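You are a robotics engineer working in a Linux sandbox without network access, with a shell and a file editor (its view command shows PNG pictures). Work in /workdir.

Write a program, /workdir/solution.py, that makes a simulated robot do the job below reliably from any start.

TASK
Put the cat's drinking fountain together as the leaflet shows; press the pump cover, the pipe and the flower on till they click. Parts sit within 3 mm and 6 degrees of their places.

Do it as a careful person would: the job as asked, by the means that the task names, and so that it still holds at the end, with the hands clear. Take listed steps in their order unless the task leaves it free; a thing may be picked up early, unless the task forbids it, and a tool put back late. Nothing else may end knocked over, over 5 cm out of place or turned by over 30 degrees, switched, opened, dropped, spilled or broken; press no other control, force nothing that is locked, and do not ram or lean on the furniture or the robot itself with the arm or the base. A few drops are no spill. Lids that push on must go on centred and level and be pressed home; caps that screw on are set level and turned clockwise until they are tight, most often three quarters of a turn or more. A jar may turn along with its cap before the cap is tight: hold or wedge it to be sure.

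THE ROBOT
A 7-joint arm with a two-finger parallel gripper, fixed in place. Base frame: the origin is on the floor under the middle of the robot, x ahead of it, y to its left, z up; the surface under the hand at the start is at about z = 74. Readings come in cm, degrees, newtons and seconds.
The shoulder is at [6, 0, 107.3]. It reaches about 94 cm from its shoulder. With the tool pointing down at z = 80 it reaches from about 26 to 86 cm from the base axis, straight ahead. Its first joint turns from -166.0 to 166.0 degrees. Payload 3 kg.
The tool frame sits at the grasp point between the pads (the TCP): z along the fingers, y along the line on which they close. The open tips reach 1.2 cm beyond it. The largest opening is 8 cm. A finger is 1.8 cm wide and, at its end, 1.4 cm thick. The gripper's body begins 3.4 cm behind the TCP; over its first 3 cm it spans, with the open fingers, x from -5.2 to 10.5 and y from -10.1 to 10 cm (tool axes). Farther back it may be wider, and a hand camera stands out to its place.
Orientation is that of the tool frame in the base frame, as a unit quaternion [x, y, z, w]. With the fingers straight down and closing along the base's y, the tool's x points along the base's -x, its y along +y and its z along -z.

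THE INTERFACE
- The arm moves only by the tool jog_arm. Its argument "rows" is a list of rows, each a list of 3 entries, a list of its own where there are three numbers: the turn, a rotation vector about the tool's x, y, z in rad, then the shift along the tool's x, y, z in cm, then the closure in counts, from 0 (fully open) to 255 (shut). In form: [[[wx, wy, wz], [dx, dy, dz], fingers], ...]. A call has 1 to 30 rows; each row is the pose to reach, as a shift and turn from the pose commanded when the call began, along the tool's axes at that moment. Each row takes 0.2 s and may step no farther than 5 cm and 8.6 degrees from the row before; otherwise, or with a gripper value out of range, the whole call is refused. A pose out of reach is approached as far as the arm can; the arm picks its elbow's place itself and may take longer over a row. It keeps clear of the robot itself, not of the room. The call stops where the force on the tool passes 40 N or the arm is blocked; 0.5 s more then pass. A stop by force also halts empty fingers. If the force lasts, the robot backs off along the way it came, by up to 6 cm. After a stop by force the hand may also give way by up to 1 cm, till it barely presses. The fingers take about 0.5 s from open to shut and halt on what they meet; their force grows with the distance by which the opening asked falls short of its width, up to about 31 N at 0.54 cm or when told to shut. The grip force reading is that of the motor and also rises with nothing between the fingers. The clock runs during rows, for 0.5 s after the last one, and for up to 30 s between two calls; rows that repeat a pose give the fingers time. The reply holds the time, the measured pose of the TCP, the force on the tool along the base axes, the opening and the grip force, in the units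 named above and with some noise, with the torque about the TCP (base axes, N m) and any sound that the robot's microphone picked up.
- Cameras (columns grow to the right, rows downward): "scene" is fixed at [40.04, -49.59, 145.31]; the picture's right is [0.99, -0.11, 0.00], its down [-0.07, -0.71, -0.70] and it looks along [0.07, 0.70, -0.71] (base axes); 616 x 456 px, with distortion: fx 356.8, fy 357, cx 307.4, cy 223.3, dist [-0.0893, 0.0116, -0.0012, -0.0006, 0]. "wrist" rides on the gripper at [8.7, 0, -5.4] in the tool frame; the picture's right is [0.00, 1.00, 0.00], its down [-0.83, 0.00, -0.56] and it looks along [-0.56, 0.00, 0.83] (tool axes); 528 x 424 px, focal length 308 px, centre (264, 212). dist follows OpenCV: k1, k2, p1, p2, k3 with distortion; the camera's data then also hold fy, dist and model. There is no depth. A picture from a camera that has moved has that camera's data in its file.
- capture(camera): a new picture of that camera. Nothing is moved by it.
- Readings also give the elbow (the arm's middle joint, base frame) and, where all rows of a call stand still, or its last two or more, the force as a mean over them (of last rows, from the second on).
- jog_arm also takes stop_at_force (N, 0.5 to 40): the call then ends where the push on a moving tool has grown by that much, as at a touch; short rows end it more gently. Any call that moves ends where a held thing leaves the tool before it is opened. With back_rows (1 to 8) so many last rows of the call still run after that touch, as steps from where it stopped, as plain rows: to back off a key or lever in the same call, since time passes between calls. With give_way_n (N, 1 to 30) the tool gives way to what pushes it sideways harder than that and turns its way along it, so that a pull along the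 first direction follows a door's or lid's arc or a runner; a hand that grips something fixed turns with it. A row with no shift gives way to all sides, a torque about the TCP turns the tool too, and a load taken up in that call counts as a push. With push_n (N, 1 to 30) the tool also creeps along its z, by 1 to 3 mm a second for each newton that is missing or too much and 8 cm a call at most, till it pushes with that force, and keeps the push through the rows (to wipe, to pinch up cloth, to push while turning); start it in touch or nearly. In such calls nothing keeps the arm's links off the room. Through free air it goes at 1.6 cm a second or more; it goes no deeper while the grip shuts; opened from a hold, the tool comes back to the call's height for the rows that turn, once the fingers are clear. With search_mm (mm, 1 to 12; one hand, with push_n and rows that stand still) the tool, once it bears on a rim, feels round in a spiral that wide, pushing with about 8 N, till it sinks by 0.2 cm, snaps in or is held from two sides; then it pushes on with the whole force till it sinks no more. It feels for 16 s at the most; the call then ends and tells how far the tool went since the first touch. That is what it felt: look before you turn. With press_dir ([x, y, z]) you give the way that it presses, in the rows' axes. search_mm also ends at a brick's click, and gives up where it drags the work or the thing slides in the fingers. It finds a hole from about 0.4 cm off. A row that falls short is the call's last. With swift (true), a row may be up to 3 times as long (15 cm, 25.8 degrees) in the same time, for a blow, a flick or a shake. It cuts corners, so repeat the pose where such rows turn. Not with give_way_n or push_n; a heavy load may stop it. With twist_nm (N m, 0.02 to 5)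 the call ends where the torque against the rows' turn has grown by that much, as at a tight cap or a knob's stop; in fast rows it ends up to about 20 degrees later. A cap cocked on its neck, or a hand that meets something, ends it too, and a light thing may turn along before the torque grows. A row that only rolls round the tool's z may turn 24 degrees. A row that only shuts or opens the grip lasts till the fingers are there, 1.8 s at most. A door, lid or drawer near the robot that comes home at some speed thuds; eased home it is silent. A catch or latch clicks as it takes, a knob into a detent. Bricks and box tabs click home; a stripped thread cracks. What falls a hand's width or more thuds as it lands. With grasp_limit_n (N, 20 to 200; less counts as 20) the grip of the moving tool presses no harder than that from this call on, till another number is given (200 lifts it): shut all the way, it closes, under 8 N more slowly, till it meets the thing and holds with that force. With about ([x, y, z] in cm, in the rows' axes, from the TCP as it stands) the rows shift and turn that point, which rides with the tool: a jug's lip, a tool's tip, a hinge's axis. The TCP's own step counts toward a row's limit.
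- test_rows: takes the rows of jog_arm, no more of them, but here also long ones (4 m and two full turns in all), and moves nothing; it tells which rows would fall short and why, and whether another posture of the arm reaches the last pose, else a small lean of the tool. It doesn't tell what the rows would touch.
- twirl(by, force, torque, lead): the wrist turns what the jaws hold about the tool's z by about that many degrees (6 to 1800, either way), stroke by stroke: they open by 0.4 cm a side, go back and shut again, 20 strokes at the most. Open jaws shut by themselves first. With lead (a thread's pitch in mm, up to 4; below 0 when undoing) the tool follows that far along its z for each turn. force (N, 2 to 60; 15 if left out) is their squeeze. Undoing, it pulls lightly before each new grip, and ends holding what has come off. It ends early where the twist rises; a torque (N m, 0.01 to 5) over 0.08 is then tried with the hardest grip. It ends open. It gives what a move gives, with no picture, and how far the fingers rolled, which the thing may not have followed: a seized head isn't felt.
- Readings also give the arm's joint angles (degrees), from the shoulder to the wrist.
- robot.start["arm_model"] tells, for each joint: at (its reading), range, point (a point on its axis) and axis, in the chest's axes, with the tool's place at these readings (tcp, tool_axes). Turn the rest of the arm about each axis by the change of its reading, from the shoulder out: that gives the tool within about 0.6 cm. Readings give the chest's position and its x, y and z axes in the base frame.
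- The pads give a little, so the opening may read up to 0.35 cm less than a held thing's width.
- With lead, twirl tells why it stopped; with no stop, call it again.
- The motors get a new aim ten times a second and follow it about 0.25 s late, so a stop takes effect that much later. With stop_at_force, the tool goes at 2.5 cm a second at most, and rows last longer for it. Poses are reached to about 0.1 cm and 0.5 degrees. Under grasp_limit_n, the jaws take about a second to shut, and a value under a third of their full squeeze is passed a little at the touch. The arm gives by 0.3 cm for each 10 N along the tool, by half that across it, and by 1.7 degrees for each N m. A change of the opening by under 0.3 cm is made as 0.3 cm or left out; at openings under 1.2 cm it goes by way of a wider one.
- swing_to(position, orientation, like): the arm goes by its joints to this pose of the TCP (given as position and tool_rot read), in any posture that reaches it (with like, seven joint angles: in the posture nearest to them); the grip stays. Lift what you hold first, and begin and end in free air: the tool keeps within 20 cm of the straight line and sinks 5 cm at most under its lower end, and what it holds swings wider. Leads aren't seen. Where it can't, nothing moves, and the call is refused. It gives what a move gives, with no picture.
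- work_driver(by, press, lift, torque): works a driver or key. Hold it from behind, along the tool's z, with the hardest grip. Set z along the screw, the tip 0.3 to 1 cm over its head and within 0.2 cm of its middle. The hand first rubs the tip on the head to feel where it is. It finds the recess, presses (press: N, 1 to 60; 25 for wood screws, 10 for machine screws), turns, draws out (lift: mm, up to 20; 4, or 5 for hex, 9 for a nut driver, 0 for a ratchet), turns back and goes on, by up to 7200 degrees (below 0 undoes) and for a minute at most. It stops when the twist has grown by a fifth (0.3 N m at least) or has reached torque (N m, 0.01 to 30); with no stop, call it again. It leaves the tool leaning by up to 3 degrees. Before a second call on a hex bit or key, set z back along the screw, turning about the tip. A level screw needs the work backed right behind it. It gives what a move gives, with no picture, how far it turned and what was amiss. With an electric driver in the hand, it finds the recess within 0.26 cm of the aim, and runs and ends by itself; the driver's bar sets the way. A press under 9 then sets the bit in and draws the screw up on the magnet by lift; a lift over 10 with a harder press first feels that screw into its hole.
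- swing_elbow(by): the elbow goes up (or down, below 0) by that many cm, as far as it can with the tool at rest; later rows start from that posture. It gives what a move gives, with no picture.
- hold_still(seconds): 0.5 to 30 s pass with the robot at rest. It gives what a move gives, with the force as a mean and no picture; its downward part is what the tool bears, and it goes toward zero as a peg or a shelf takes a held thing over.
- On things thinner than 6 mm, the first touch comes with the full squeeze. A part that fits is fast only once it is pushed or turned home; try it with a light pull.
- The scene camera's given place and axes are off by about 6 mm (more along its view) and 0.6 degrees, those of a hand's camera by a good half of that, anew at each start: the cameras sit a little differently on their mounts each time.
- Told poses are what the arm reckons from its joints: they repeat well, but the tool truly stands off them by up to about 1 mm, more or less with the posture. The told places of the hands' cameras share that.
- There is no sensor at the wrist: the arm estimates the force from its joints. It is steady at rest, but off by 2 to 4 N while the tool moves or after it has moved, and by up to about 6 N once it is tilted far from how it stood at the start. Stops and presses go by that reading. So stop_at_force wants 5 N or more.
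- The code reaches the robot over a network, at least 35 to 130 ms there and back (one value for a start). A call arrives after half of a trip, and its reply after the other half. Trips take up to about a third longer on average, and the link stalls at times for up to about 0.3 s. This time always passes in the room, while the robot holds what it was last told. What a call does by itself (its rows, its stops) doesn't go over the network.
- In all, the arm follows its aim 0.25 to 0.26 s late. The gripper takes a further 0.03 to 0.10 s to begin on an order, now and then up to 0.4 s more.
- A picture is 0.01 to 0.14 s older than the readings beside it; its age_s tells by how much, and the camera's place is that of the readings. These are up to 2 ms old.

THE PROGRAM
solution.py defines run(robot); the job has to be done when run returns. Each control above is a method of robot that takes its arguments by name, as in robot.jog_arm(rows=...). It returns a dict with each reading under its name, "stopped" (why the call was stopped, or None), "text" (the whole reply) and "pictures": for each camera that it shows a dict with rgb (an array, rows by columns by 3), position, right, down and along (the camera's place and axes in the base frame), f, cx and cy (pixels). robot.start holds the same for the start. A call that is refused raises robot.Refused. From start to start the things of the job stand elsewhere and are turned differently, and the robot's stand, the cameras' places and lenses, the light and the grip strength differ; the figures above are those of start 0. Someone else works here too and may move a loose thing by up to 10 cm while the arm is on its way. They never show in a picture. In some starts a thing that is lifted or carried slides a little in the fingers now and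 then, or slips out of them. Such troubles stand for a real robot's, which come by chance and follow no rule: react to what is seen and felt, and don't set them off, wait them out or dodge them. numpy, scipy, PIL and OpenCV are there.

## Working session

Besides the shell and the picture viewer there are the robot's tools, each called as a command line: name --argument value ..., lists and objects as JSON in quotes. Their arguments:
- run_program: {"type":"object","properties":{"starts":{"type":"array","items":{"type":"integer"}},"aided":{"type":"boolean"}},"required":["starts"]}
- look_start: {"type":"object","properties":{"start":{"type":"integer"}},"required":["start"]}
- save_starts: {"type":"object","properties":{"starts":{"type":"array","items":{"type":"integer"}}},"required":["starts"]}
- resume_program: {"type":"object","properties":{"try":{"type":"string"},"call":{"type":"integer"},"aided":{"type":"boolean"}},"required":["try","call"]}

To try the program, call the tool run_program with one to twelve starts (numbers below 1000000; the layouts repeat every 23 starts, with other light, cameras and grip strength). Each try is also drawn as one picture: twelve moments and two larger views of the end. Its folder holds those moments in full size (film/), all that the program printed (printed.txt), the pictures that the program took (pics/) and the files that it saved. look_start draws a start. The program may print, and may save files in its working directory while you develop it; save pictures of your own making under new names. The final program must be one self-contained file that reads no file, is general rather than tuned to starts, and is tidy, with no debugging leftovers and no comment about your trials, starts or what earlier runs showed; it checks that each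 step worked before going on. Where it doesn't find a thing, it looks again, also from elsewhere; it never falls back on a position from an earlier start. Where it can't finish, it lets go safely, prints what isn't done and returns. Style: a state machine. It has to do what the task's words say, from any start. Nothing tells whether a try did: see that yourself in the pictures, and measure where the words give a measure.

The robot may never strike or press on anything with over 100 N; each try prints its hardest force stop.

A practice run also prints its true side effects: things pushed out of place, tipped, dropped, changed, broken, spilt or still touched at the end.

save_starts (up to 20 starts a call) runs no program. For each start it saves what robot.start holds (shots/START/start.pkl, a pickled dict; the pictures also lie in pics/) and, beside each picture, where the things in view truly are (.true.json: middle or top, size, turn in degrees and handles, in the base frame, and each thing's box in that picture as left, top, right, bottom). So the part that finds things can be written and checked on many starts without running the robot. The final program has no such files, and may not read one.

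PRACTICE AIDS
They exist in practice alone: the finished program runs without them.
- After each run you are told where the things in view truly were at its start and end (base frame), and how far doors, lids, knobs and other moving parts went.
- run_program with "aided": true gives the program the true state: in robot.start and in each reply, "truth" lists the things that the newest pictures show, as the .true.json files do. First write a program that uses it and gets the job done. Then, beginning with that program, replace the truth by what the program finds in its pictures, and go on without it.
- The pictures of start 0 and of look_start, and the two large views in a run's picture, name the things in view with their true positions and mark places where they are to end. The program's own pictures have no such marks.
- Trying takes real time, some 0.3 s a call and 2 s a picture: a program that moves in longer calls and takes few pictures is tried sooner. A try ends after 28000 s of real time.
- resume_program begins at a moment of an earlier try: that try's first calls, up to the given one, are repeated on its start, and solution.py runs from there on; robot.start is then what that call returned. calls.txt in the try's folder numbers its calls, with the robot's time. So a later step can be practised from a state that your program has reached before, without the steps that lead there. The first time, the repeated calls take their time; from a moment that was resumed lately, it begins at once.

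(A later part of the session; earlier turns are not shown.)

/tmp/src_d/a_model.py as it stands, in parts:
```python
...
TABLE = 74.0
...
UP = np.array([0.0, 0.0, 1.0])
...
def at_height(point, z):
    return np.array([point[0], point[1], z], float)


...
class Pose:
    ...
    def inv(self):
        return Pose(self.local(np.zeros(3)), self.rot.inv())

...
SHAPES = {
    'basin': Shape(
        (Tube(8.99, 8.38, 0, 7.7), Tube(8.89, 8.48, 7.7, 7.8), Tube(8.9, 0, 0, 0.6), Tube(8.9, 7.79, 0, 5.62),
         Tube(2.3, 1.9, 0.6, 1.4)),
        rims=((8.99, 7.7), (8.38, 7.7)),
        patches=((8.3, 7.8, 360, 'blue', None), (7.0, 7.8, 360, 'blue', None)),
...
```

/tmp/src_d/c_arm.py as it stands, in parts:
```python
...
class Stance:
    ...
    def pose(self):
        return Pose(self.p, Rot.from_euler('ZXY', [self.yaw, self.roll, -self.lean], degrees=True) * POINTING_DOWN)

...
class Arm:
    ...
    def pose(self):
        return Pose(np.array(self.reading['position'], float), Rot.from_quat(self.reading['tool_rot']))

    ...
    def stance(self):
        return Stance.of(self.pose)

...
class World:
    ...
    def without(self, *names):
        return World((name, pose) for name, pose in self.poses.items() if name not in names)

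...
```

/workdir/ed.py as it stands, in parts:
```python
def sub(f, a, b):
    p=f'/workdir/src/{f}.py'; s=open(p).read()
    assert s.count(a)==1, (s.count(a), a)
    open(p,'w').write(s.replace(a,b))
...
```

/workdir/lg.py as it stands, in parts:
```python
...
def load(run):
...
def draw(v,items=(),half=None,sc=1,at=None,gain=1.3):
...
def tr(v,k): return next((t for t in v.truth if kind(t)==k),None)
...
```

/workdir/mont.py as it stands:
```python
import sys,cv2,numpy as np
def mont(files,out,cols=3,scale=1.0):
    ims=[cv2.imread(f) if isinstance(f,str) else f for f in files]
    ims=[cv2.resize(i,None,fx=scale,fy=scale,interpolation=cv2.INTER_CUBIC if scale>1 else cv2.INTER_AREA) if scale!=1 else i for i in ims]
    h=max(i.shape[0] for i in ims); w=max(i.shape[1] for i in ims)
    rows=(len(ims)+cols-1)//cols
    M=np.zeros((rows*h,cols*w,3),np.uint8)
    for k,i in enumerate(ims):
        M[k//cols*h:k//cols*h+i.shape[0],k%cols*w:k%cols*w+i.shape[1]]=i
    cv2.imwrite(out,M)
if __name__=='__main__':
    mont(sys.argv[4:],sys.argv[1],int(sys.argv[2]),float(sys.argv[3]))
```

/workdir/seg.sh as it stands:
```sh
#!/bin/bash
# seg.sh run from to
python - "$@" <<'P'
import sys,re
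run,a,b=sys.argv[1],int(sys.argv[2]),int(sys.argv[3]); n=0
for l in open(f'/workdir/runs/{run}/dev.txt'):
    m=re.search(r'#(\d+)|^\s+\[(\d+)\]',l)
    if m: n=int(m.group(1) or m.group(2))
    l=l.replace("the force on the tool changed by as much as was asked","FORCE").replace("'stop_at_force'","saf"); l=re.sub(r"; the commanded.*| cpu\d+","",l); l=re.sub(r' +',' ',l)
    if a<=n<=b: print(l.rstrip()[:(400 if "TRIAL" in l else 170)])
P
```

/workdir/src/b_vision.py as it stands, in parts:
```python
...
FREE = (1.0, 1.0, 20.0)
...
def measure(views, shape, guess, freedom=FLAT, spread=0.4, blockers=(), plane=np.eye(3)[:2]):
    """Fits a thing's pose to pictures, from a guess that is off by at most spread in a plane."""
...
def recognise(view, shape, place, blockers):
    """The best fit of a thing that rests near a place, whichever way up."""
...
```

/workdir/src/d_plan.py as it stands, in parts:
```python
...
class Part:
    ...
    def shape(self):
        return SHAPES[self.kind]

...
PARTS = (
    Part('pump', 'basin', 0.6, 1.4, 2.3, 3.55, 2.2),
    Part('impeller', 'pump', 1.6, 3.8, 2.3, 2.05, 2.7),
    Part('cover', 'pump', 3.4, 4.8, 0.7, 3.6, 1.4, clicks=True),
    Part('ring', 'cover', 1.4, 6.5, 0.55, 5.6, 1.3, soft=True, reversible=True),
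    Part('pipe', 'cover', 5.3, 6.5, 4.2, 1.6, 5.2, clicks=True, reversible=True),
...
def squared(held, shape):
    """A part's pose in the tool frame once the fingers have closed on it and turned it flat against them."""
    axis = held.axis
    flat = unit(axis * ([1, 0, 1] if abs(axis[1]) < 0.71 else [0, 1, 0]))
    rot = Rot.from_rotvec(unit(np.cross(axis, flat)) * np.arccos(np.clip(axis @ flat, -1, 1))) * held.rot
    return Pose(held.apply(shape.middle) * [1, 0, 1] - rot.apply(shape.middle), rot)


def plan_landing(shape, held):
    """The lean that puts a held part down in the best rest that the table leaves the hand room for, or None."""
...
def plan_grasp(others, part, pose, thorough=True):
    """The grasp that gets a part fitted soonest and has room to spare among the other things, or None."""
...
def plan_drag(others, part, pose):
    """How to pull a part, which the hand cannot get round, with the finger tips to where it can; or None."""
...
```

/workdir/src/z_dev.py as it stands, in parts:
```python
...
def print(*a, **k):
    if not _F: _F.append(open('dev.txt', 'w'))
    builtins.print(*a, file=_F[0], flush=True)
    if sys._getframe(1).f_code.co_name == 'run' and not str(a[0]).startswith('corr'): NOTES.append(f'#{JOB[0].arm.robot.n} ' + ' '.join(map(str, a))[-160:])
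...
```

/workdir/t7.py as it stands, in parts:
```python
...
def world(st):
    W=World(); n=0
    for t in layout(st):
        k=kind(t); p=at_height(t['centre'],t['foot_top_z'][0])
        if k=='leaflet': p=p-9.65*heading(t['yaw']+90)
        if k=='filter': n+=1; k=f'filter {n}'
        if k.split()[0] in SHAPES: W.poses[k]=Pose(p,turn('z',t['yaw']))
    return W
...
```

View /workdir/runs/045_start47/film.png

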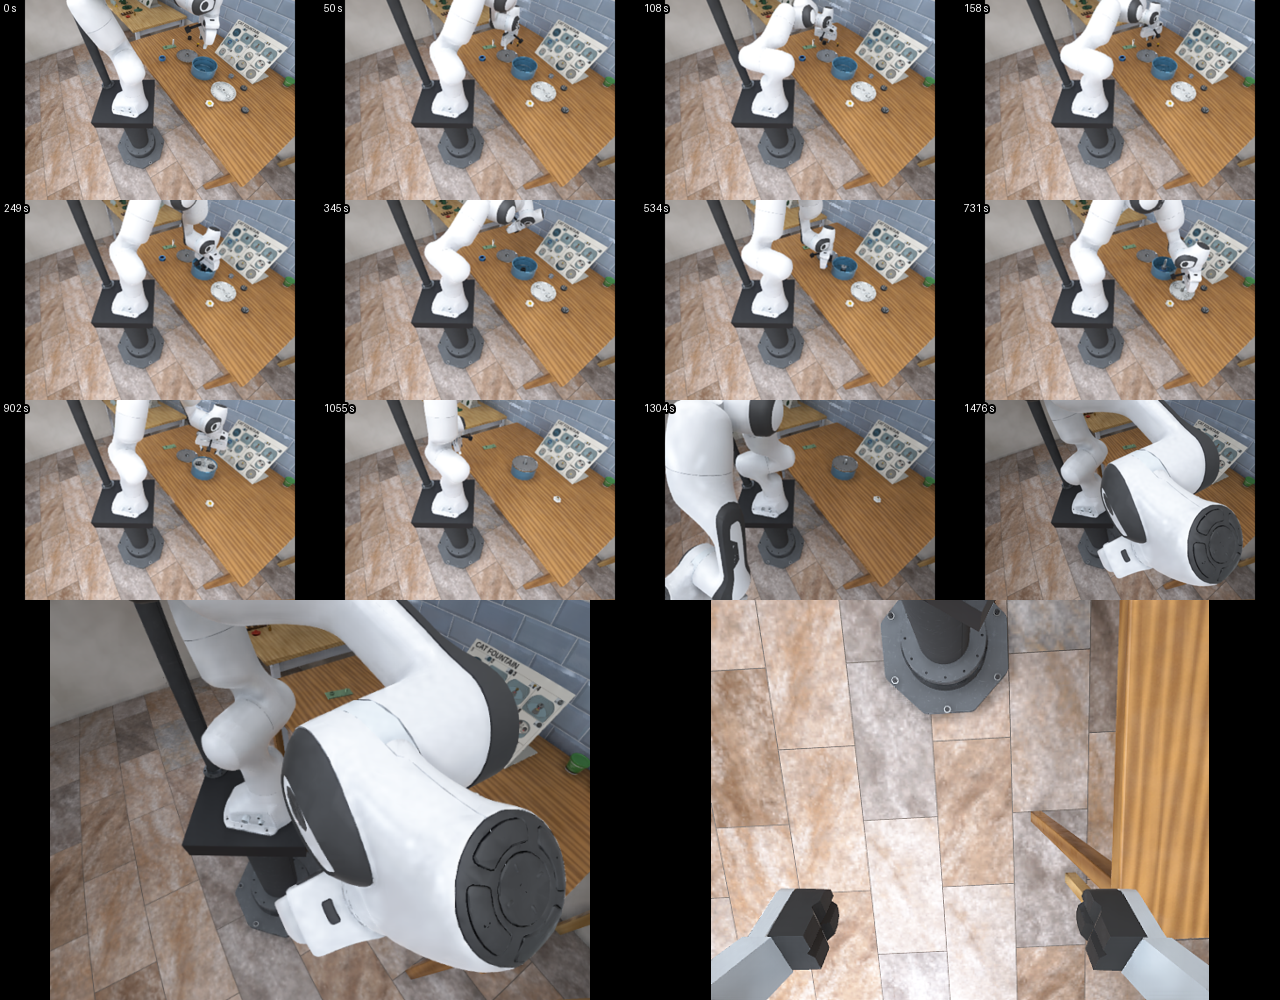

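```bash
cd /workdir && cat > t31.py <<'E'
from lg import *
L,V=load('045_start47')
ims=[]
for n in (613,615,617,619):
    v=V[n]; t=tr(v,'flower'); print(n,t and {k:t[k] for k in t if k in('centre','tilt','size','axis')})
    if t: ims.append(draw(v,half=60,sc=3,at=t['centre']))
cv2.imwrite('pics/a.png',np.hstack(ims))
E
python t31.py; ./seg.sh 045_start51 150 275 | head -90
```

```text
613 None
615 None
617 None
619 None
on_recover cover #153 t263
on_approach cover #154 t265
on_search cover #154 t265
 [156] basin_shift basin sup 0.95 d [-0.01 -0. 0. ] tilt 0.0 tool [ 3.48 -0.01 14.02] err [-0.01 0.03 0. ] ttilt 0
 [156] recognise cover sup 0.00 d [5.57 0.72 0. ] tilt 0.0 tool [-37.76 33.61 14.15] err [37.63 22.4 -0.25] ttilt 90
 [158] recognise cover sup 0.68 d [-1.18 -0.76 1.8 ] tilt 90.0 tool [-9.01 1.39 18.83] err [-0. 0.19 0. ] ttilt 90
 [160] on_find cover sup 0.81 d [-0. -0.05 0. ] tilt 90.0 tool [-1.45 -1.56 9.98] err [-0.01 0.14 0. ] ttilt 90
on_approach cover #160 t275
 [162] on_find cover sup 0.71 d [-0. 0.02 0. ] tilt 90.0 tool [-3.37 -1.57 9.85] err [0.02 0.14 0. ] ttilt 90
on_grasp cover #162 t278 grasp [ 69.49 -20.43 76.18 -20.86 -20. 0. ] n2
 #164 t282 {saf: 8.0} [71.09, -24.28, 76.17] F[-2.1, -0.3, 0.0] gap 4.29 0.0 []
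 [168] on_grasp cover sup 0.63 d [-0.05 0.01 0.03] tilt 90.0 tool [ 0.08 -1.49 0.34] err [-0.06 0.18 0.03] ttilt 90
 [171] fit_in_hand cover sup 0.31 d [ 0.18 -0.15 -0.15] tilt 91.8 tool [-0.19 -1.54 0.4 ] err [ 0.35 0.42 -0.16] ttilt 94
cover: the part is not to be seen in the fingers
on_recover cover #172 t291
on_set_down cover #174 t294
 [180] fit_in_hand cover sup 0.26 d [ 0.22 0.15 -0.1 ] tilt 92.1 tool [-0.18 -1.48 0.45] err [-0.07 0.6 -0.13] ttilt 95
 #183 t314 {saf: 6.0} [66.04, -48.03, 76.18] F[-2.2, 0.9, 2.4] gap 2.11 28.6 []
 [188] basin_shift basin sup 0.91 d [-0.01 0.02 -0. ] tilt 0.0 tool [ 3.46 0.07 14.01] err [-0.02 0.05 -0. ] ttilt 0
on_approach cover #188 t322
 #190 t327 {'by': 30} [65.8, -47.97, 86.14] F[0.7, 0.6, 0.0] gap 8.0 0.1 ['out of reach, approached as far as the arm can: row 1']
 [191] on_find cover sup 0.00 d [-0.36 -1.1 0. ] tilt 90.0 tool [ 2.03 -0.59 10.44] err [ 2.85 0.26 -10. ] ttilt 95
 [191] recognise cover sup 0.01 d [ 9.6 -5.78 2.59] tilt 137.0 tool [-4.14 6.99 12.39] err [ 11.79 -4.18 -10.34] ttilt 95
on_search cover #191 t327
 [203] recognise cover sup 0.55 d [-2. -1.28 2.59] tilt 137.0 tool [-5.96 26.64 28.42] err [ 21.63 22.63 -29.44] ttilt 95
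 [203] recognise cover sup 0.57 d [1.94 1.38 2.59] tilt 137.0 tool [-5.95 26.63 28.43] err [ 21.61 22.65 -29.44] ttilt 95
 [203] recognise cover sup 0.00 d [2.05 1.55 0. ] tilt 0.0 tool [-16.02 36.06 28.18] err [ 34.02 20.89 -29.95] ttilt 95
 [205] recognise cover sup 0.62 d [-2.09 -0.7 2.59] tilt 137.0 tool [-12.55 4.64 26.05] err [ 7.25 6.06 -29.54] ttilt 95
 [205] recognise cover sup 0.38 d [-0.17 0. 1.8 ] tilt 90.0 tool [-23.5 -19.68 23.23] err [ 5.46 -19.44 -29.4 ] ttilt 95
 [205] recognise cover sup 0.00 d [-0.79 -2.68 0. ] tilt 0.0 tool [-25.56 -39.6 24.9 ] err [ -1.04 -39.48 -30.05] ttilt 95
 [205] recognise cover sup 0.00 d [-0.17 -0.03 0. ] tilt 0.0 tool [-38.77 -28.22 20.06] err [ 16.52 -35.1 -30.05] ttilt 95
 [207] on_find cover sup 0.33 d [-0.43 0.55 0. ] tilt 90.0 tool [-2.64 -0.61 9.65] err [ 1.9 2.89 -9.6 ] ttilt 95
 [207] recognise cover sup 0.29 d [-1.28 -2.36 2.59] tilt 137.0 tool [-2.36 -2.76 8.9 ] err [ 1.19 -1.06 -9.94] ttilt 95
 [209] on_find cover sup 0.26 d [-0.79 -0.06 -0. ] tilt 90.0 tool [-0.8 -0.93 10.11] err [-3.06 2.48 -9.7 ] ttilt 95
 [209] recognise cover sup 0.49 d [-1.35 0.06 2.59] tilt 137.0 tool [-0.98 1. 9.29] err [ -3.12 3.56 -10.04] ttilt 95
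on_approach cover #209 t370
 [212] on_find cover sup 0.40 d [-0.14 0.81 0. ] tilt 137.0 tool [ 0.03 -1.48 9.78] err [ 2.72 -0.72 -10.24] ttilt 89
 [212] recognise cover sup 0.20 d [-0.81 -4.14 2.59] tilt 137.0 tool [-3.22 0.85 10. ] err [ 3.07 -5.35 -10.24] ttilt 89
on_search cover #212 t382
 [219] recognise cover sup 0.00 d [-1.21 -2.89 0. ] tilt 0.0 tool [-43.58 22.92 14.62] err [ -7.11 -47.66 -19.95] ttilt 95
 [222] recognise cover sup 0.51 d [-2.18 -0.88 2.59] tilt 137.0 tool [-5.75 26.93 28.65] err [ 21.73 22.55 -29.54] ttilt 95
 [222] recognise cover sup 0.51 d [1.52 2.18 2.59] tilt 137.0 tool [-5.75 26.93 28.65] err [ 21.73 22.55 -29.54] ttilt 95
 [224] recognise cover sup 0.57 d [-2.06 -0.73 2.59] tilt 137.0 tool [-12.59 4.41 26.07] err [ 7.1 6.09 -29.54] ttilt 95
 [224] recognise cover sup 0.41 d [-0.1 0.11 1.8 ] tilt 90.0 tool [-23.48 -19.77 23.07] err [ 5.43 -19.41 -29.4 ] ttilt 95
 [224] recognise cover sup 0.00 d [ 0.07 -0.19 0. ] tilt 0.0 tool [-38.63 -28.07 19.84] err [ 16.63 -34.72 -30.05] ttilt 95
 [226] on_find cover sup 0.36 d [-0.95 0.77 0. ] tilt 90.0 tool [-2.18 -0.42 9.86] err [ 1.59 3.26 -9.7 ] ttilt 95
 [226] recognise cover sup 0.29 d [-4.6 -1.63 1.8 ] tilt 90.0 tool [ 0.4 -4.09 10.34] err [-3.03 2.07 -9.7 ] ttilt 95
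 [228] on_find cover sup 0.35 d [-0.89 -0.02 -0. ] tilt 90.0 tool [-0.82 -0.79 10.14] err [-3.15 2.48 -9.7 ] ttilt 95
 [228] recognise cover sup 0.39 d [-0.85 -0.02 2.59] tilt 137.0 tool [-1.22 0.63 9.27] err [ -3.15 3.52 -10.04] ttilt 95
 [231] recognise cover sup 0.62 d [-1.75 -0.09 2.59] tilt 137.0 tool [ -9.54 -18.65 27.21] err [ 1.03 -15.41 -29.64] ttilt 95
 [231] recognise cover sup 0.00 d [2.41 2.34 0. ] tilt 0.0 tool [-35.01 -24.12 21.45] err [ 25.93 -20.6 -30.16] ttilt 95
 [231] recognise cover sup 0.00 d [-2.56 0.75 0. ] tilt 0.0 tool [-44.61 -29.58 17.99] err [ 36.14 -26.05 -30.16] ttilt 95
 [233] recognise cover sup 0.31 d [-0. 0.53 2.59] tilt 137.0 tool [-33.12 -35.02 19.23] err [ 36.53 -18.86 -30.14] ttilt 95
 [233] recognise cover sup 0.00 d [ 1.02 -0.15 0. ] tilt 0.0 tool [-36.6 -19.65 20.69] err [ 31.75 -3.03 -30.05] ttilt 95
 [235] on_find cover sup 0.17 d [-0.04 -0.8 0. ] tilt 137.0 tool [-2.27 -0.64 8.92] err [ 6.61 -2.63 -7.94] ttilt 95
 [235] recognise cover sup 0.26 d [-3.03 -0.09 2.59] tilt 137.0 tool [-0.85 -2.24 8.29] err [ 3.76 -2.99 -7.94] ttilt 95
 #242 t457 {'by': 30} [12.06, 57.63, 106.05] F[-0.3, 0.9, -0.2] gap 8.0 0.0 ['out of reach, approached as far as the arm can: row 1']
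 [243] recognise cover sup 0.25 d [ 2.54 -0.43 1.8 ] tilt 90.0 tool [ 1.59 25.88 31.23] err [-29.74 -3.44 -29.9 ] ttilt 95
 [243] recognise cover sup 0.26 d [-0.66 -0.21 1.8 ] tilt 90.0 tool [-7.99 30.6 29.19] err [-33.85 3.73 -29.9 ] ttilt 95
 [243] recognise cover sup 0.21 d [ 2.32 -2.97 2.59] tilt 137.0 tool [-8.26 30.42 28.33] err [-33.13 4.68 -30.24] ttilt 95
 [243] recognise cover sup 0.19 d [-2.59 4.98 1.8 ] tilt 90.0 tool [-22.15 29.19 26.17] err [-29.62 18.51 -29.9 ] ttilt 95
 [243] recognise cover sup 0.21 d [-2.07 4.06 2.59] tilt 137.0 tool [-23.55 26.36 25.07] err [-28.85 21.07 -30.24] ttilt 95
 [243] recognise cover sup 0.23 d [-0.9 1.16 1.8 ] tilt 90.0 tool [-24.24 27.94 25.73] err [-28.01 20.73 -29.9 ] ttilt 95
 [243] recognise cover sup 0.22 d [-3.03 -0.64 2.59] tilt 137.0 tool [-23.37 26.44 25.11] err [-28.47 21.55 -30.24] ttilt 95
 [243] recognise cover sup 0.21 d [1.64 3.26 1.8 ] tilt 90.0 tool [-46.71 -6.92 20.99] err [ 8.2 42.27 -29.9 ] ttilt 95
 #245 t469 {'by': 30} [-18.29, 60.78, 85.85] F[-0.5, 0.6, 0.1] gap 8.0 0.1 ['out of reach, approached as far as the arm can: row 1']
 [246] on_find cover sup 0.13 d [-0.58 -1.02 0. ] tilt 90.0 tool [-2.49 0.21 9.78] err [-3.97 -2.09 -9.7 ] ttilt 96
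 [246] recognise cover sup 0.20 d [-0.83 -3.51 2.59] tilt 137.0 tool [1.18 2.09 9.62] err [ -4.25 -3.53 -10.04] ttilt 96
 #248 t475 {'by': 30} [-18.16, 61.02, 85.84] F[-0.8, -0.1, -1.0] gap 8.0 0.0 ['out of reach, approached as far as the arm can: row 1']
 [249] on_find cover sup 0.10 d [-0.48 -0.73 0. ] tilt 90.0 tool [-1.89 -0.85 9.87] err [ 0.46 -4.01 -9.6 ] ttilt 95
 [249] recognise cover sup 0.14 d [ 3.29 -1.57 2.59] tilt 137.0 tool [0.64 2.7 9.51] err [ 3.25 -5.21 -9.94] ttilt 95
 [253] recognise cover sup 0.21 d [ 4.33 -0.51 2.59] tilt 137.0 tool [-16.07 30.13 26.74] err [-25.64 25.74 -30.14] ttilt 95
 [253] recognise cover sup 0.18 d [-0.62 3.8 2.59] tilt 137.0 tool [-43.59 20.55 20.75] err [ -3.78 46.12 -30.14] ttilt 95
 [257] recognise cover sup 0.38 d [ 0.18 -0.6 1.8 ] tilt 90.0 tool [-20.5 34.87 26.68] err [ 6.91 42.08 -29.8 ] ttilt 95
 [257] recognise cover sup 0.28 d [ 1.17 -0.25 2.59] tilt 137.0 tool [-36.65 38.68 22.48] err [ 21.94 48.87 -30.14] ttilt 95
 [260] on_find cover sup 0.23 d [ 1.26 -0.1 0. ] tilt 90.0 tool [-1.61 -1.7 9.9 ] err [ 0.43 3.95 -9.5 ] ttilt 95
 [260] recognise cover sup 0.17 d [ 2.97 -0.98 2.59] tilt 137.0 tool [-3.73 -2.66 9.1 ] err [ 3.39 3.32 -9.84] ttilt 95
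 [262] on_find cover sup 0.20 d [-0.49 0.01 -0. ] tilt 90.0 tool [-0.52 0.89 9.6 ] err [-3.45 4.48 -8.9 ] ttilt 96
 [262] recognise cover sup 0.27 d [-0.25 -1.33 2.59] tilt 137.0 tool [-0.88 0.1 8.88] err [-3.64 4.13 -9.24] ttilt 96
 [265] recognise cover sup 0.43 d [0.44 3.25 2.59] tilt 137.0 tool [-24.95 -13.48 24.96] err [ 17. -15.04 -30.24] ttilt 95
 #267 t520 {'by': 30} [76.77, -30.66, 85.78] F[-0.1, 1.5, -0.2] gap 8.0 0.1 ['out of reach, approached as far as the arm can: row 1']
 [268] on_find cover sup 0.00 d [-0.63 -1.56 -0. ] tilt 137.0 tool [-1.42 -0.87 9.16] err [ 2.84 0.88 -9.94] ttilt 96
 [268] recognise cover sup 0.40 d [4.14 2.52 2.59] tilt 137.0 tool [-4.92 4. 9.14] err [ 8.49 4.94 -9.94] ttilt 96
 [270] on_find cover sup 0.00 d [-0.02 -0.02 0. ] tilt 137.0 tool [-3.03 0.78 9.23] err [-1.35 5.22 -9.14] ttilt 96
 [270] recognise cover sup 0.50 d [4.13 0.1 2.59] tilt 137.0 tool [-3.99 -3.7 9.46] err [ 2.69 6.31 -9.14] ttilt 96
on_approach cover #270 t526
cover: the hand cannot get at the part
on_recover cover #270 t526
on_approach cover #271 t530
on_search cover #271 t530Traceback (most recent call last):
  File "/workdir/t31.py", line 7, in <module>
    cv2.imwrite('pics/a.png',np.hstack(ims))
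                             ~~~~~~~~~^^^^^
    return _nx.concatenate(arrs, 1, dtype=dtype, casting=casting)
           ~~~~~~~~~~~~~~~^^^^^^^^^^^^^^^^^^^^^^^^^^^^^^^^^^^^^^^
ValueError: need at least one array to concatenate
```

View /workdir/pics/a.png

```text
The path /workdir/pics/a.png does not exist. Please provide a valid path.
```

```bash
cd /workdir && cat src/a_model.py
```

```text
"""Assembles the cat fountain: pump, impeller, cover, foam ring, pipe, tray, filters, dish, flower.

Lengths are in cm, angles in degrees, forces in N. A part's pose is the middle of its foot and
its rotation; every measure of a part counts from that foot.
"""
from contextlib import suppress
from dataclasses import dataclass, field, replace
from enum import Enum, auto
from functools import cached_property, lru_cache
from itertools import chain, product, takewhile

import cv2
import numpy as np
from scipy.ndimage import binary_fill_holes, map_coordinates
from scipy.optimize import least_squares, linear_sum_assignment
from scipy.spatial.transform import Rotation as Rot

TABLE = 74.0
SHOULDER = np.array([6.0, 0.0, 107.3])
UP = np.array([0.0, 0.0, 1.0])


# ---------------------------------------------------------------- geometry

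def turn(axis, degrees):
    return Rot.from_euler(axis, degrees, degrees=True)


def heading(degrees):
    a = np.radians(degrees)
    return np.stack([np.cos(a), np.sin(a), 0 * a], -1)


def bearing(way):
    return float(np.degrees(np.arctan2(way[1], way[0])))


def unit(way):
    return way / (np.linalg.norm(way) + 1e-12)


def azimuth(point):
    return bearing(point - SHOULDER)


def radius(point):
    return apart(point, SHOULDER)


def apart(a, b):
    return float(np.hypot(a[0] - b[0], a[1] - b[1]))


def at_height(point, z):
    return np.array([point[0], point[1], z], float)


def wrap(degrees, period=360.0):
    return (degrees + period / 2) % period - period / 2


def circle(r, z, count, centre=(0.0, 0.0)):
    return r * heading(np.arange(count) * 360.0 / count) + [centre[0], centre[1], z]


@dataclass(frozen=True)
class Pose:
    p: np.ndarray
    rot: Rot = field(default_factory=Rot.identity)

    def __mul__(self, other):
        return Pose(self.apply(other.p), self.rot * other.rot)

    def apply(self, points):
        return np.asarray(points, float) @ self.rot.as_matrix().T + self.p

    def local(self, points):
        return (np.asarray(points, float) - self.p) @ self.rot.as_matrix()

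    def inv(self):
        return Pose(self.local(np.zeros(3)), self.rot.inv())

    @property
    def axis(self):
        return self.rot.apply(UP)

    @property
    def tilt(self):
        return float(np.degrees(np.arccos(np.clip(self.axis[2], -1, 1))))

    @property
    def yaw(self):
        return bearing(self.rot.apply([1.0, 0.0, 0.0]))

    def shifted(self, shift):
        return Pose(self.p + shift, self.rot)

    def turned_from(self, other):
        """The angle between this pose's axis and the other's."""
        return float(np.degrees(np.arccos(np.clip(self.axis @ other.axis, -1, 1))))


@dataclass(frozen=True)
class Tube:
    outer: float
    inner: float
    low: float
    high: float

    def distance(self, points):
        r = np.hypot(points[..., 0], points[..., 1])
        across = np.maximum(r - self.outer, self.inner - r) if self.inner else r - self.outer
        along = np.maximum(self.low - points[..., 2], points[..., 2] - self.high)
        return outside(np.stack([across, along], -1))

    def hides(self, points, eye, skin=0.03):
        ray = eye - points
        rise = np.where(np.abs(ray[:, 2]) < 1e-9, 1e-9, ray[:, 2])
        ends = (np.array([[self.low + skin], [self.high - skin]]) - points[:, 2]) / rise
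        first, last = np.maximum(ends.min(0), 0), np.minimum(ends.max(0), 1)
        nearest = -(points[:, :2] * ray[:, :2]).sum(1) / ((ray[:, :2] ** 2).sum(1) + 1e-12)
        r = [np.linalg.norm(points[:, :2] + t[:, None] * ray[:, :2], axis=1)
             for t in (first, last, np.clip(nearest, first, last))]
        return (first < last) & (r[2] < self.outer - skin) & (np.maximum(r[0], r[1]) > self.inner + skin)


@dataclass(frozen=True)
class Box:
    low: tuple
    high: tuple
    rot: Rot = field(default_factory=Rot.identity)

    def distance(self, points):
        points = points @ self.rot.as_matrix()
        return outside(np.maximum(self.low - points, points - self.high))

    def hides(self, points, eye, skin=0.03):
        start, ray = points @ self.rot.as_matrix(), (eye - points) @ self.rot.as_matrix()
        ray = np.where(np.abs(ray) < 1e-9, 1e-9, ray)
        a, b = (np.add(self.low, skin) - start) / ray, (np.subtract(self.high, skin) - start) / ray
        return np.maximum(np.minimum(a, b).max(1), 0) < np.minimum(np.maximum(a, b).min(1), 1)

    def edges(self, spacing):
        """Points along the twelve edges and the edges' directions."""
        points, ways = [], []
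        for i in range(3):
            j, k = (i + 1) % 3, (i + 2) % 3
            count = max(1, round((self.high[i] - self.low[i]) / spacing))
            for a in (self.low[j], self.high[j]):
                for b in (self.low[k], self.high[k]):
                    line = np.empty((count, 3))
                    line[:, i] = self.low[i] + (np.arange(count) + 0.5) / count * (self.high[i] - self.low[i])
                    line[:, j], line[:, k] = a, b
                    points.append(line)
                    ways.append(np.tile(np.eye(3)[i], (count, 1)))
        return self.rot.apply(np.vstack(points)), self.rot.apply(np.vstack(ways))


def outside(excess):
    """Signed distance to a solid, from how far a point lies beyond each pair of its faces."""
    return np.linalg.norm(np.maximum(excess, 0), axis=-1) + np.minimum(excess.max(-1), 0)


def skin(solids):
    """Points over the edges and walls of solids."""
    return np.vstack([s.edges(1.0)[0] if isinstance(s, Box) else
                      np.vstack([circle(s.outer, z, 4 * int(2 + s.outer))
                                 for z in np.linspace(s.low, s.high, 2 + int((s.high - s.low) / 1.5))])
                      for s in solids])


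def hidden(points, eye, blockers):
    """Which points a (solids, pose) blocker hides from an eye."""
    covered = np.zeros(len(points), bool)
    for solids, pose in blockers:
        local_points, local_eye = pose.local(points), pose.local(eye)
        for solid in solids:
            covered |= solid.hides(local_points, local_eye)
    return covered


# ---------------------------------------------------------------- what the things look like

@dataclass(frozen=True)
class Shape:
    solids: tuple          # Tubes and Boxes that make up the thing
    rims: tuple = ()       # (r, z): circles that show as edges
    petals: tuple = ()     # (r, z, swell): rims that swell and shrink once in each period
    walls: tuple = ()      # (r, low, high): round walls whose outline shows
    blades: tuple = ()     # Boxes whose edges show
    dots: tuple = ()       # printed holes, as points
    period: float = 0.0    # the turn after which it looks the same; 0 for a round thing
    patches: tuple = ()    # (r, z, arc facing the camera, colour, lightness against the table or None)
    surround: tuple = ()   # (r, z near, z far): the outline round which the table shows
    deck: float = 0.0      # the height of a flat top on which other things can lie
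    rests: tuple = (0,)    # the tilts at which it can rest, upright first
    steady: float = 5.0    # from up to this tilt it settles upright

    @cached_property
    def points(self):
        return skin(self.solids)

    @cached_property
    def middle(self):
        return self.points[:, 2].max() / 2 * UP

    @cached_property
    def size(self):
        return float(np.linalg.norm(self.points - self.middle, axis=1).max())

    @cached_property
    def diagonal(self):
        """The slope from one side of its foot to the other side of its top."""
        return bearing([np.hypot(*self.points[:, :2].T).max(), self.middle[2]])

    def foot_height(self, tilts):
        """How high its foot is over what it touches when it is tilted so far."""
        tilts = np.radians(tilts)[..., None]
        return (np.hypot(*self.points[:, :2].T) * np.sin(tilts) - self.points[:, 2] * np.cos(tilts)).max(-1)

    def resting(self, place, tilt=0.0, yaw=0.0):
        """Its pose when it rests with its middle over a place and its head towards yaw."""
        rot = Rot.from_euler('ZY', [yaw, tilt], degrees=True)
        return Pose(at_height(place - rot.apply(self.middle), place[2] + self.foot_height(tilt)), rot)


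VANES = tuple(Box((-1.05, -0.08, 2.2), (1.05, 0.08, 3.2), turn('z', a)) for a in (0, 60, 120))
WELL_OFFSET = 4.6
STAND_TOP = 0.6
CARD = Box((-21.0, 0.0, -0.2), (21.0, 29.7, 0.0), turn('x', 63.1))

SHAPES = {
    'basin': Shape(
        (Tube(8.99, 8.38, 0, 7.7), Tube(8.89, 8.48, 7.7, 7.8), Tube(8.9, 0, 0, 0.6), Tube(8.9, 7.79, 0, 5.62),
         Tube(2.3, 1.9, 0.6, 1.4)),
        rims=((8.99, 7.7), (8.38, 7.7)),
        patches=((8.3, 7.8, 360, 'blue', None), (7.0, 7.8, 360, 'blue', None)),
        surround=(9.9, 0, 7.8), deck=0.6),
    'pump': Shape(
        (Tube(1.78, 0.72, 0.92, 2.83), Tube(1.72, 0, 0, 0.92), Tube(1.2, 0.72, 2.83, 3.15)),
        rims=((1.78, 2.83), (1.72, 0.04), (0.72, 3.15), (1.2, 3.15), (1.78, 0.92)), walls=((1.77, 0.5, 2.8),),
        patches=((1.4, 2.8, 360, 'plain', -0.7), (0.4, 3.1, 360, 'plain', -1.5), (1.7, 0.8, 120, 'plain', -0.8)),
        surround=(2.2, 0, 2.9), rests=(0, 90, 180), steady=12.0),
    'impeller': Shape(
        (Tube(0.65, 0, 0, 1.9), Tube(0.28, 0, 1.9, 3.2)) + VANES,
        rims=((0.65, 0.0),), walls=((0.65, 0, 1.9),), blades=VANES, period=60.0,
        patches=((0.3, 3.0, 360, 'yellow', None), (0.6, 2.8, 360, 'yellow', None), (0.3, 0.4, 120, 'any', -0.8)),
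        surround=(1.45, 0.3, 3.0), rests=(0, 80, 180), steady=4.0),
    'cover': Shape(
        (Tube(1.8, 0, 0, 1.82), Tube(1.7, 0, 1.82, 1.9), Tube(0.48, 0, 1.9, 3.09)),
        rims=((1.8, 1.82), (1.81, 0.02), (0.27, 3.09)), walls=((1.8, 0, 1.82), (0.48, 1.9, 3.0)),
        patches=((1.4, 1.9, 360, 'plain', 0.1), (0.8, 1.9, 360, 'plain', 0.1), (1.7, 0.6, 120, 'plain', -0.15)),
        surround=(2.2, 0, 2.0), rests=(0, 90, 137), steady=12.0),
    'ring': Shape(
        (Tube(2.8, 1.87, 0.14, 2.02), Tube(2.55, 2.1, 0, 2.2)),
        rims=((2.8, 2.02), (1.87, 2.02), (2.81, 0.14), (1.87, 0.12)), walls=((2.8, 0.1, 2.0),),
        patches=((2.3, 2.2, 360, 'blue', None), (2.6, 0.8, 120, 'blue', None)),
        surround=(3.1, 0, 2.2), rests=(0, 90), steady=15.0),
    'pipe': Shape(
        (Tube(0.8, 0.53, 0, 6.16),),
        rims=((0.8, 6.16), (0.52, 6.13), (0.81, 0.03), (0.52, 0.03)), walls=((0.8, 0, 6.2),),
        patches=((0.4, 0.8, 120, 'plain', 0.3), (0.4, 2.5, 120, 'plain', 0.45), (0.4, 4.4, 120, 'plain', 0.45)),
        surround=(1.2, 0, 6.2), rests=(0, 90), steady=2.5),
    'tray': Shape(
        (Tube(8.27, 7.85, 0, 1.2), Tube(8.27, 0.85, 0, 0.4), Tube(1.38, 0.85, 0, 2.0)),
        rims=((8.27, 1.2), (8.27, 0.0), (0.85, 2.0)), period=180.0,
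        dots=(np.delete(circle(7.0, 0.41, 24), [0, 12], 0),
              circle(1.2, 0.41, 8, (WELL_OFFSET, 0)), circle(1.2, 0.41, 8, (-WELL_OFFSET, 0))),
        patches=((7.8, 1.2, 360, 'plain', 0.5), (5.5, 0.4, 360, 'plain', 0.55), (2.5, 0.4, 360, 'plain', 0.55)),
        surround=(8.65, 0, 1.2), deck=0.4),
    'filter': Shape(
        (Tube(2.19, 0, 0.07, 1.39), Tube(2.05, 0, 0, 1.5)),
        rims=((2.19, 1.39), (2.19, 0.07)), walls=((2.19, 0, 1.4),),
        patches=((1.75, 1.5, 360, 'plain', -0.2), (1.1, 1.5, 360, 'plain', -0.1), (2.1, 0.6, 120, 'plain', -0.85)),
        surround=(2.55, 0, 1.5), rests=(0, 90), steady=15.0),
    'dish': Shape(
        (Tube(8.9, 0.9, 0.5, 0.9), Tube(8.9, 8.5, 0.5, 1.4), Tube(1.5, 0.9, 0, 2.8)),
        rims=((8.9, 1.4),), period=18.0, dots=(circle(7.4, 0.9, 20),),
        patches=((8.4, 1.0, 360, 'plain', None), (5.5, 0.9, 360, 'plain', None), (3.0, 0.9, 360, 'plain', None)),
        surround=(9.4, 0.4, 1.4), deck=0.9),
    'flower': Shape(
        (Tube(1.2, 0.83, 0, 1.5), Tube(1.9, 0, 1.5, 1.66), Tube(2.5, 1.9, 1.5, 1.78), Tube(1.15, 0, 1.66, 2.08),
         Tube(0.85, 0, 2.08, 2.4)),
        rims=((0.26, 2.4), (1.15, 1.68), (1.16, 2.08), (1.2, 0.0)), petals=((2.5, 1.78, 0.2),), period=60.0,
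        patches=((0.7, 2.3, 360, 'yellow', None), (1.8, 1.7, 360, 'plain', 0.55)),
        surround=(2.9, 1.0, 1.7), rests=(0, 48), steady=8.0),
    'stand': Shape(
        (Box((-6.0, -2.5, 0.0), (6.0, 2.5, STAND_TOP)), Box((-5.2, -1.6, 1.0), (5.2, 1.6, 2.2))), deck=STAND_TOP),
    'leaflet': Shape(
        (replace(CARD, low=(-21.0, 0.0, -1.0)), Box((-14.0, 7.0, 0.0), (14.0, 19.3, 13.0))),
        blades=(CARD,), period=360.0),
}
```

```bash
cd /workdir && cat src/d_plan.py
```

```text
# ---------------------------------------------------------------- the parts, and how to take and put down each

@dataclass(frozen=True)
class Part:
    name: str
    onto: str       # the thing on which it is centred
    seat: float     # the height of its foot over the table when it is home
    entry: float    # the height of its foot when it can first meet something
    tips: float     # how far over its foot the tips of an upright hand take it
    width: float    # between the fingers there
    hold: float     # how far over its foot a leaning hand takes it
    clicks: bool = False
    soft: bool = False
    reversible: bool = False   # both its ends are alike

    @property
    def kind(self):
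        return kind_of(self.name)

    @property
    def shape(self):
        return SHAPES[self.kind]

    @property
    def wide(self):
        return self.shape.size > OPEN / 2


PARTS = (
    Part('pump', 'basin', 0.6, 1.4, 2.3, 3.55, 2.2),
    Part('impeller', 'pump', 1.6, 3.8, 2.3, 2.05, 2.7),
    Part('cover', 'pump', 3.4, 4.8, 0.7, 3.6, 1.4, clicks=True),
    Part('ring', 'cover', 1.4, 6.5, 0.55, 5.6, 1.3, soft=True, reversible=True),
    Part('pipe', 'cover', 5.3, 6.5, 4.2, 1.6, 5.2, clicks=True, reversible=True),
    Part('tray', 'pipe', 5.6, 11.5, 1.3, 2.75, 1.7),
    Part('filter 1', 'tray', 6.0, 7.8, 0.85, 4.35, 1.1),
    Part('filter 2', 'tray', 6.0, 7.8, 0.85, 4.35, 1.1),
    Part('dish', 'pipe', 7.2, 11.5, 1.7, 3.0, 2.4),
    Part('flower', 'pipe', 10.3, 11.5, 0.85, 4.75, 1.6, clicks=True),
)
LOOK_HEIGHT = 10.0
LOWEST_IN_BASIN = 78.55   # lower, the hand would rest on the rim
FARTHEST_TOUCH = 88.5     # from the shoulder, along the table
TWISTS = np.arange(TURN_RANGE[0] + 5, TURN_RANGE[1], 5.0)
GRASP_LEANS = (0, 8, 14, 20, 25, 28, -8, -14, -20, -26, -32, -38, -43, -47, -50)
ROLLS = (0, -6, 6, -12, 12, -19, 19, -25, 25)
LANDING_LEANS = np.arange(-76.0, 50.0)


@dataclass(frozen=True)
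class Grasp:
    stance: Stance
    pose: Pose          # of the part
    width: float
    opening: float
    regrasps: int = 0   # how often the part has to be put down and taken again before it can be fitted
    strain: float = 0.0
    drag: np.ndarray = None   # where the shut fingers only press on its top: how far they pull it


@dataclass(frozen=True)
class Landing:
    rest: int       # which of the shape's rests the part falls into
    lean: float
    tcp_height: float
    strain: float   # grows as the part stands less true and the hand leans more


def squared(held, shape):
    """A part's pose in the tool frame once the fingers have closed on it and turned it flat against them."""
    axis = held.axis
    flat = unit(axis * ([1, 0, 1] if abs(axis[1]) < 0.71 else [0, 1, 0]))
    rot = Rot.from_rotvec(unit(np.cross(axis, flat)) * np.arccos(np.clip(axis @ flat, -1, 1))) * held.rot
    return Pose(held.apply(shape.middle) * [1, 0, 1] - rot.apply(shape.middle), rot)


def plan_landing(shape, held):
    """The lean that puts a held part down in the best rest that the table leaves the hand room for, or None."""
    downs = heading(LANDING_LEANS)[:, [1, 2, 0]]
    tilts = np.degrees(np.arccos(np.clip(-downs @ held.axis, -1, 1)))
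    touching = TABLE + shape.foot_height(tilts) + downs @ held.p
    heights = np.maximum(touching, [lowest_tcp(lean) for lean in LANDING_LEANS])
    for i, rest in enumerate(shape.rests):
        leeway = shape.steady if i == 0 else 22.0
        misfit = np.maximum(abs(tilts - rest) / leeway, (heights - touching) / (leeway / 30))
        if misfit.min() <= 1:
            strains = np.where(misfit <= 1, 0.5 * misfit + abs(LANDING_LEANS) / 200, np.inf)
            best = strains.argmin()
            return Landing(i, LANDING_LEANS[best], heights[best], strains[best])
    return None


def hand_turns(pose, thorough):
    """Orientations in which to try the hand on a part, as (cost, twist, lean, roll), plainest first."""
    if pose.tilt < 15 or pose.tilt > 165:
        twists = [(0.0, twist) for twist in TWISTS[::1 if thorough else 6]]
    else:
        middle = np.mean(TURN_RANGE)
        twists = [(abs(skew) / 40, middle + wrap(bearing(pose.axis) + side + skew - azimuth(pose.p) - middle))
                  for side in (0, 90, 180, 270) for skew in ((0, -12, 12, -24, 24, -36, 36) if thorough else (0,))]
    return sorted((cost + abs(twist) / 400 + abs(lean) / 90 + abs(roll) / 8, twist, lean, roll)
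                  for cost, twist in twists for lean in GRASP_LEANS
                  for roll in (ROLLS if thorough else (0,)))


def grasps(part, pose, twist, lean, roll):
    """The ways of taking a part with the hand so turned."""
    shape, yaw = part.shape, azimuth(pose.p) + twist
    if pose.tilt < 15 and not lean and not roll:
        stance = Stance(pose.apply(part.tips * UP) + TIP * UP, yaw)
        grasp = Grasp(stance, pose, part.width, min(OPEN, part.width + 1.6))
        yield grasp
        if 0 < LOWEST_IN_BASIN - stance.p[2] < 0.55:
            yield replace(grasp, stance=stance.at_height(LOWEST_IN_BASIN), strain=3.0)
        return
    closing = heading(yaw + 90)
    skew = np.degrees(np.arcsin(min(1.0, abs(pose.axis @ closing))))
    if pose.tilt > 15 and 0 < skew - shape.diagonal / 2 < 45:
        return   # taken by its corners, the part could turn either way
    ends = [pose] + [pose * Pose(2 * shape.middle, turn('x', 180))] * (part.reversible and pose.tilt > 15)
    for pose in ends:
        pad = pose.apply(shape.middle if skew > 45 else (part.hold if pose.tilt < 110 else 0.8) * UP)
        offsets = pose.apply(shape.points) - pad
        width = part.width if part.wide else 2 * abs(offsets[abs(offsets @ heading(yaw)) < 2.0] @ closing).max()
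        opening = round(min(OPEN, width + 1.2), 1)
        stance = Stance(pad, yaw, lean, roll)
        stance = stance.shifted(-0.4 * stance.pose.axis)
        stance = stance.at_height(max(stance.p[2], lowest_tcp(lean, roll, opening) + 0.8 * part.wide))
        touches = stance.pose.local([pad - width / 2 * closing, pad + width / 2 * closing])
        landing = plan_landing(shape, squared(stance.pose.inv() * pose, shape))
        if landing is not None and abs(touches[:, 0]).max() < 0.8 and touches[:, 2].max() < 1.0:
            yield Grasp(stance, pose, width, opening, 1 + landing.rest, landing.strain)


def plan_grasp(others, part, pose, thorough=True):
    """The grasp that gets a part fitted soonest and has room to spare among the other things, or None."""
    best = (np.inf, None)
    for plain, *turns in hand_turns(pose, thorough):
        if plain >= best[0] - (pose.tilt > 15) * 1.2:
            break
        for grasp in grasps(part, pose, *turns):
            cost = plain + 1.2 * grasp.regrasps + grasp.strain
            if cost < best[0] and grasp.stance.reachable:
                way = [grasp.stance.shifted(h * UP) for h in (0, 2, 5, LOOK_HEIGHT)]
                room = others.clearance(way, grasp.opening)
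                cost += 1.5 * max(0.0, 1.3 - room) ** 2 + 0.1 * max(0.0, 2.5 - room)
                if room > 0.1 and cost < best[0]:
                    best = (cost, grasp)
    return best[1]


def plan_drag(others, part, pose):
    """How to pull a part, which the hand cannot get round, with the finger tips to where it can; or None."""
    points = pose.apply(part.shape.points)
    crest = points[points[:, 2] > points[:, 2].max() - 0.15]
    top, nearest = crest.mean(0), min(crest, key=radius)
    top = next((p for p in np.linspace(top, nearest, 7)[:-1] if radius(p) < FARTHEST_TOUCH), nearest)
    drags = [length * heading(azimuth(top) + 180 + angle)
             for angle in (0, -25, 25, -50, 50, -75, 75, -100, 100) for length in (6.0, 9.0)]
    drags = [drag for drag in drags
             if others.distances(np.vstack([points + s * drag for s in np.linspace(0.25, 1, 6)])).min() > 0.3
             and plan_grasp(others, part, pose.shifted(0.8 * drag), thorough=False)]
    best = (0.2, None)
    for _, twist, lean, roll in hand_turns(Pose(top), True) if drags else ():
        stance = Stance(top, azimuth(top) + twist, lean, roll)
        tips = stance.pose.apply([[x, y, TIP] for x in (-0.9, 0.9) for y in (-1.4, 1.4)])
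        stance = stance.shifted(top - tips[tips[:, 2] < tips[:, 2].min() + 0.1].mean(0))
        room = others.clearance([stance.shifted(h * UP) for h in (0, 3, 6, LOOK_HEIGHT)], 0.0)
        for drag in drags if room > best[0] else ():
            least = min(room, others.clearance([stance.shifted(s * drag) for s in (0.3, 0.6, 1.0)], 0.0))
            if least > best[0]:
                best = (least, Grasp(stance, pose, 0.0, 0.0, drag=drag))
        if best[0] > 1.3:
            break
    return best[1]
```

```bash
cd /workdir && cat > t31.py <<'E'
from lg import *
L,V=load('045_start47')
F=[e for e in L if e[0]=='fit' and e[3]==615]
c=F[0][5][0]+1.2*UP
ims=[draw(V[n],half=60,sc=3,at=c) for n in (613,615,617)]
cv2.imwrite('pics/a.png',np.hstack(ims))
E
python t31.py
```

```text
(no output)
```

View /workdir/pics/a.png

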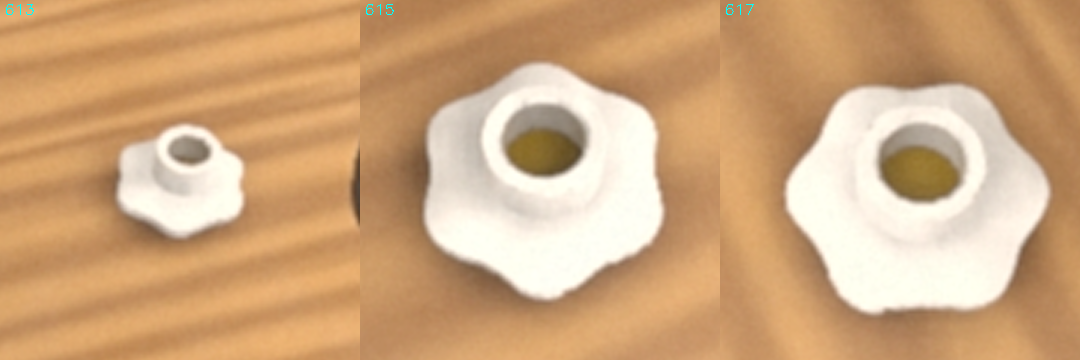

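```bash
cd /workdir && cat ed.py && python - <<'E'
from ed import *
sub('d_plan',"    reversible: bool = False   # both its ends are alike\n","    reversible: bool = False   # both its ends are alike\n    hollow: bool = False       # a finger tip would catch in its open end\n")
sub('d_plan',"1.4, clicks=True),","1.4, clicks=True, hollow=True),")
sub('d_plan',"soft=True, reversible=True),","soft=True, reversible=True, hollow=True),")
sub('d_plan',"""    if pose.tilt > 15 and 0 < skew - shape.diagonal / 2 < 45:
        return   # taken by its corners, the part could turn either way""","""    if pose.tilt > 15 and 0 < skew - shape.diagonal / 2 < (90 if part.hollow else 45):
        return   # taken by its corners, the part could turn either way""")
E
cat > t31.py <<'E'
from lg import *
L,V=load('045_start47')
F=[e for e in L if e[0]=='fit' and e[3]==615]
c=F[0][5][0]
ims=[]
for rests in ((0,48,180),(0,48,162)):
  sh=replace(SHAPES['flower'],rests=rests)
  for n in (615,617):
    v=V[n]; f=recognise(v,sh,at_height(c,TABLE),[]); g=measure([v],sh,f.pose,FREE,0.3); print(rests,n,f.support,f.pose.p,f.pose.tilt,g.support,g.pose.tilt)
    ims.append(draw(v,[('flower',f.pose)],half=60,sc=2.5,at=c+UP))
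  SHAPES['flower']=sh
  g=plan_grasp(v.world.without('flower'),PARTS[-1],f.pose); print(g and (g.stance.polar,g.regrasps,g.width,g.strain))
  if g: print(plan_landing(sh,squared(g.stance.pose.inv()*g.pose,sh)))
cv2.imwrite('pics/a.png',np.hstack(ims))
L,V=load('045_start51'); v=V[162]; p=v.world.poses['cover']
g=plan_grasp(v.world.without('cover'),PARTS[2],p); print(g and (g.stance.polar,g.regrasps,g.width,g.strain))
g=plan_drag(v.world.without('cover'),PARTS[2],p); print(g and (g.stance.polar,g.drag), p.p, p.axis)
E
python t31.py
```

```text
def sub(f, a, b):
    p=f'/workdir/src/{f}.py'; s=open(p).read()
    assert s.count(a)==1, (s.count(a), a)
    open(p,'w').write(s.replace(a,b))
def block(f, start, end, b):
    p=f'/workdir/src/{f}.py'; s=open(p).read()
    assert s.count(start)==1, (s.count(start), start)
    i=s.index(start); j=s.index(end,i+len(start))
    open(p,'w').write(s[:i]+b+s[j:])
(0, 48, 180) 615 0.7042986008425535 [69.9  3.6 76.4] 179.9999979086902 0.7660654750247187 176.9235808058201
(0, 48, 180) 617 0.6589286587247946 [69.86  3.63 76.4 ] 179.99999809090409 0.7955637718286728 176.66918453177436
(array([63.97,  3.26, 76.  , -0.  ,  0.  ,  0.  ]), 3, np.float64(4.944592335312846), np.float64(1.801121099214759e-06))
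Landing(rest=2, lean=np.float64(0.0), tcp_height=np.float64(76.00000117568632), strain=np.float64(1.801121099214759e-06))
(0, 48, 162) 615 0.48110465892814874 [69.48  3.97 76.55] 161.99999953228144 0.5172371180628316 164.86264739411894
(0, 48, 162) 617 0.4767507836751697 [70.12  3.11 76.55] 161.9999992033309 0.5599689950662818 164.99443775880636
(array([ 64.11,   2.98,  76.18, -69.59,   0.  ,   0.  ]), 3, np.float64(4.995819015970568), np.float64(1.8106115879328918e-08))
Landing(rest=2, lean=np.float64(0.0), tcp_height=np.float64(76.18435487565657), strain=np.float64(1.8106115879328918e-08))
None
(array([ 69.24, -20.59,  78.76,   0.  ,   0.  ,   0.  ]), array([4.58, 7.75, 0.  ])) [ 69.97 -25.32  75.8 ] [ 0.66  0.75 -0.  ]
```

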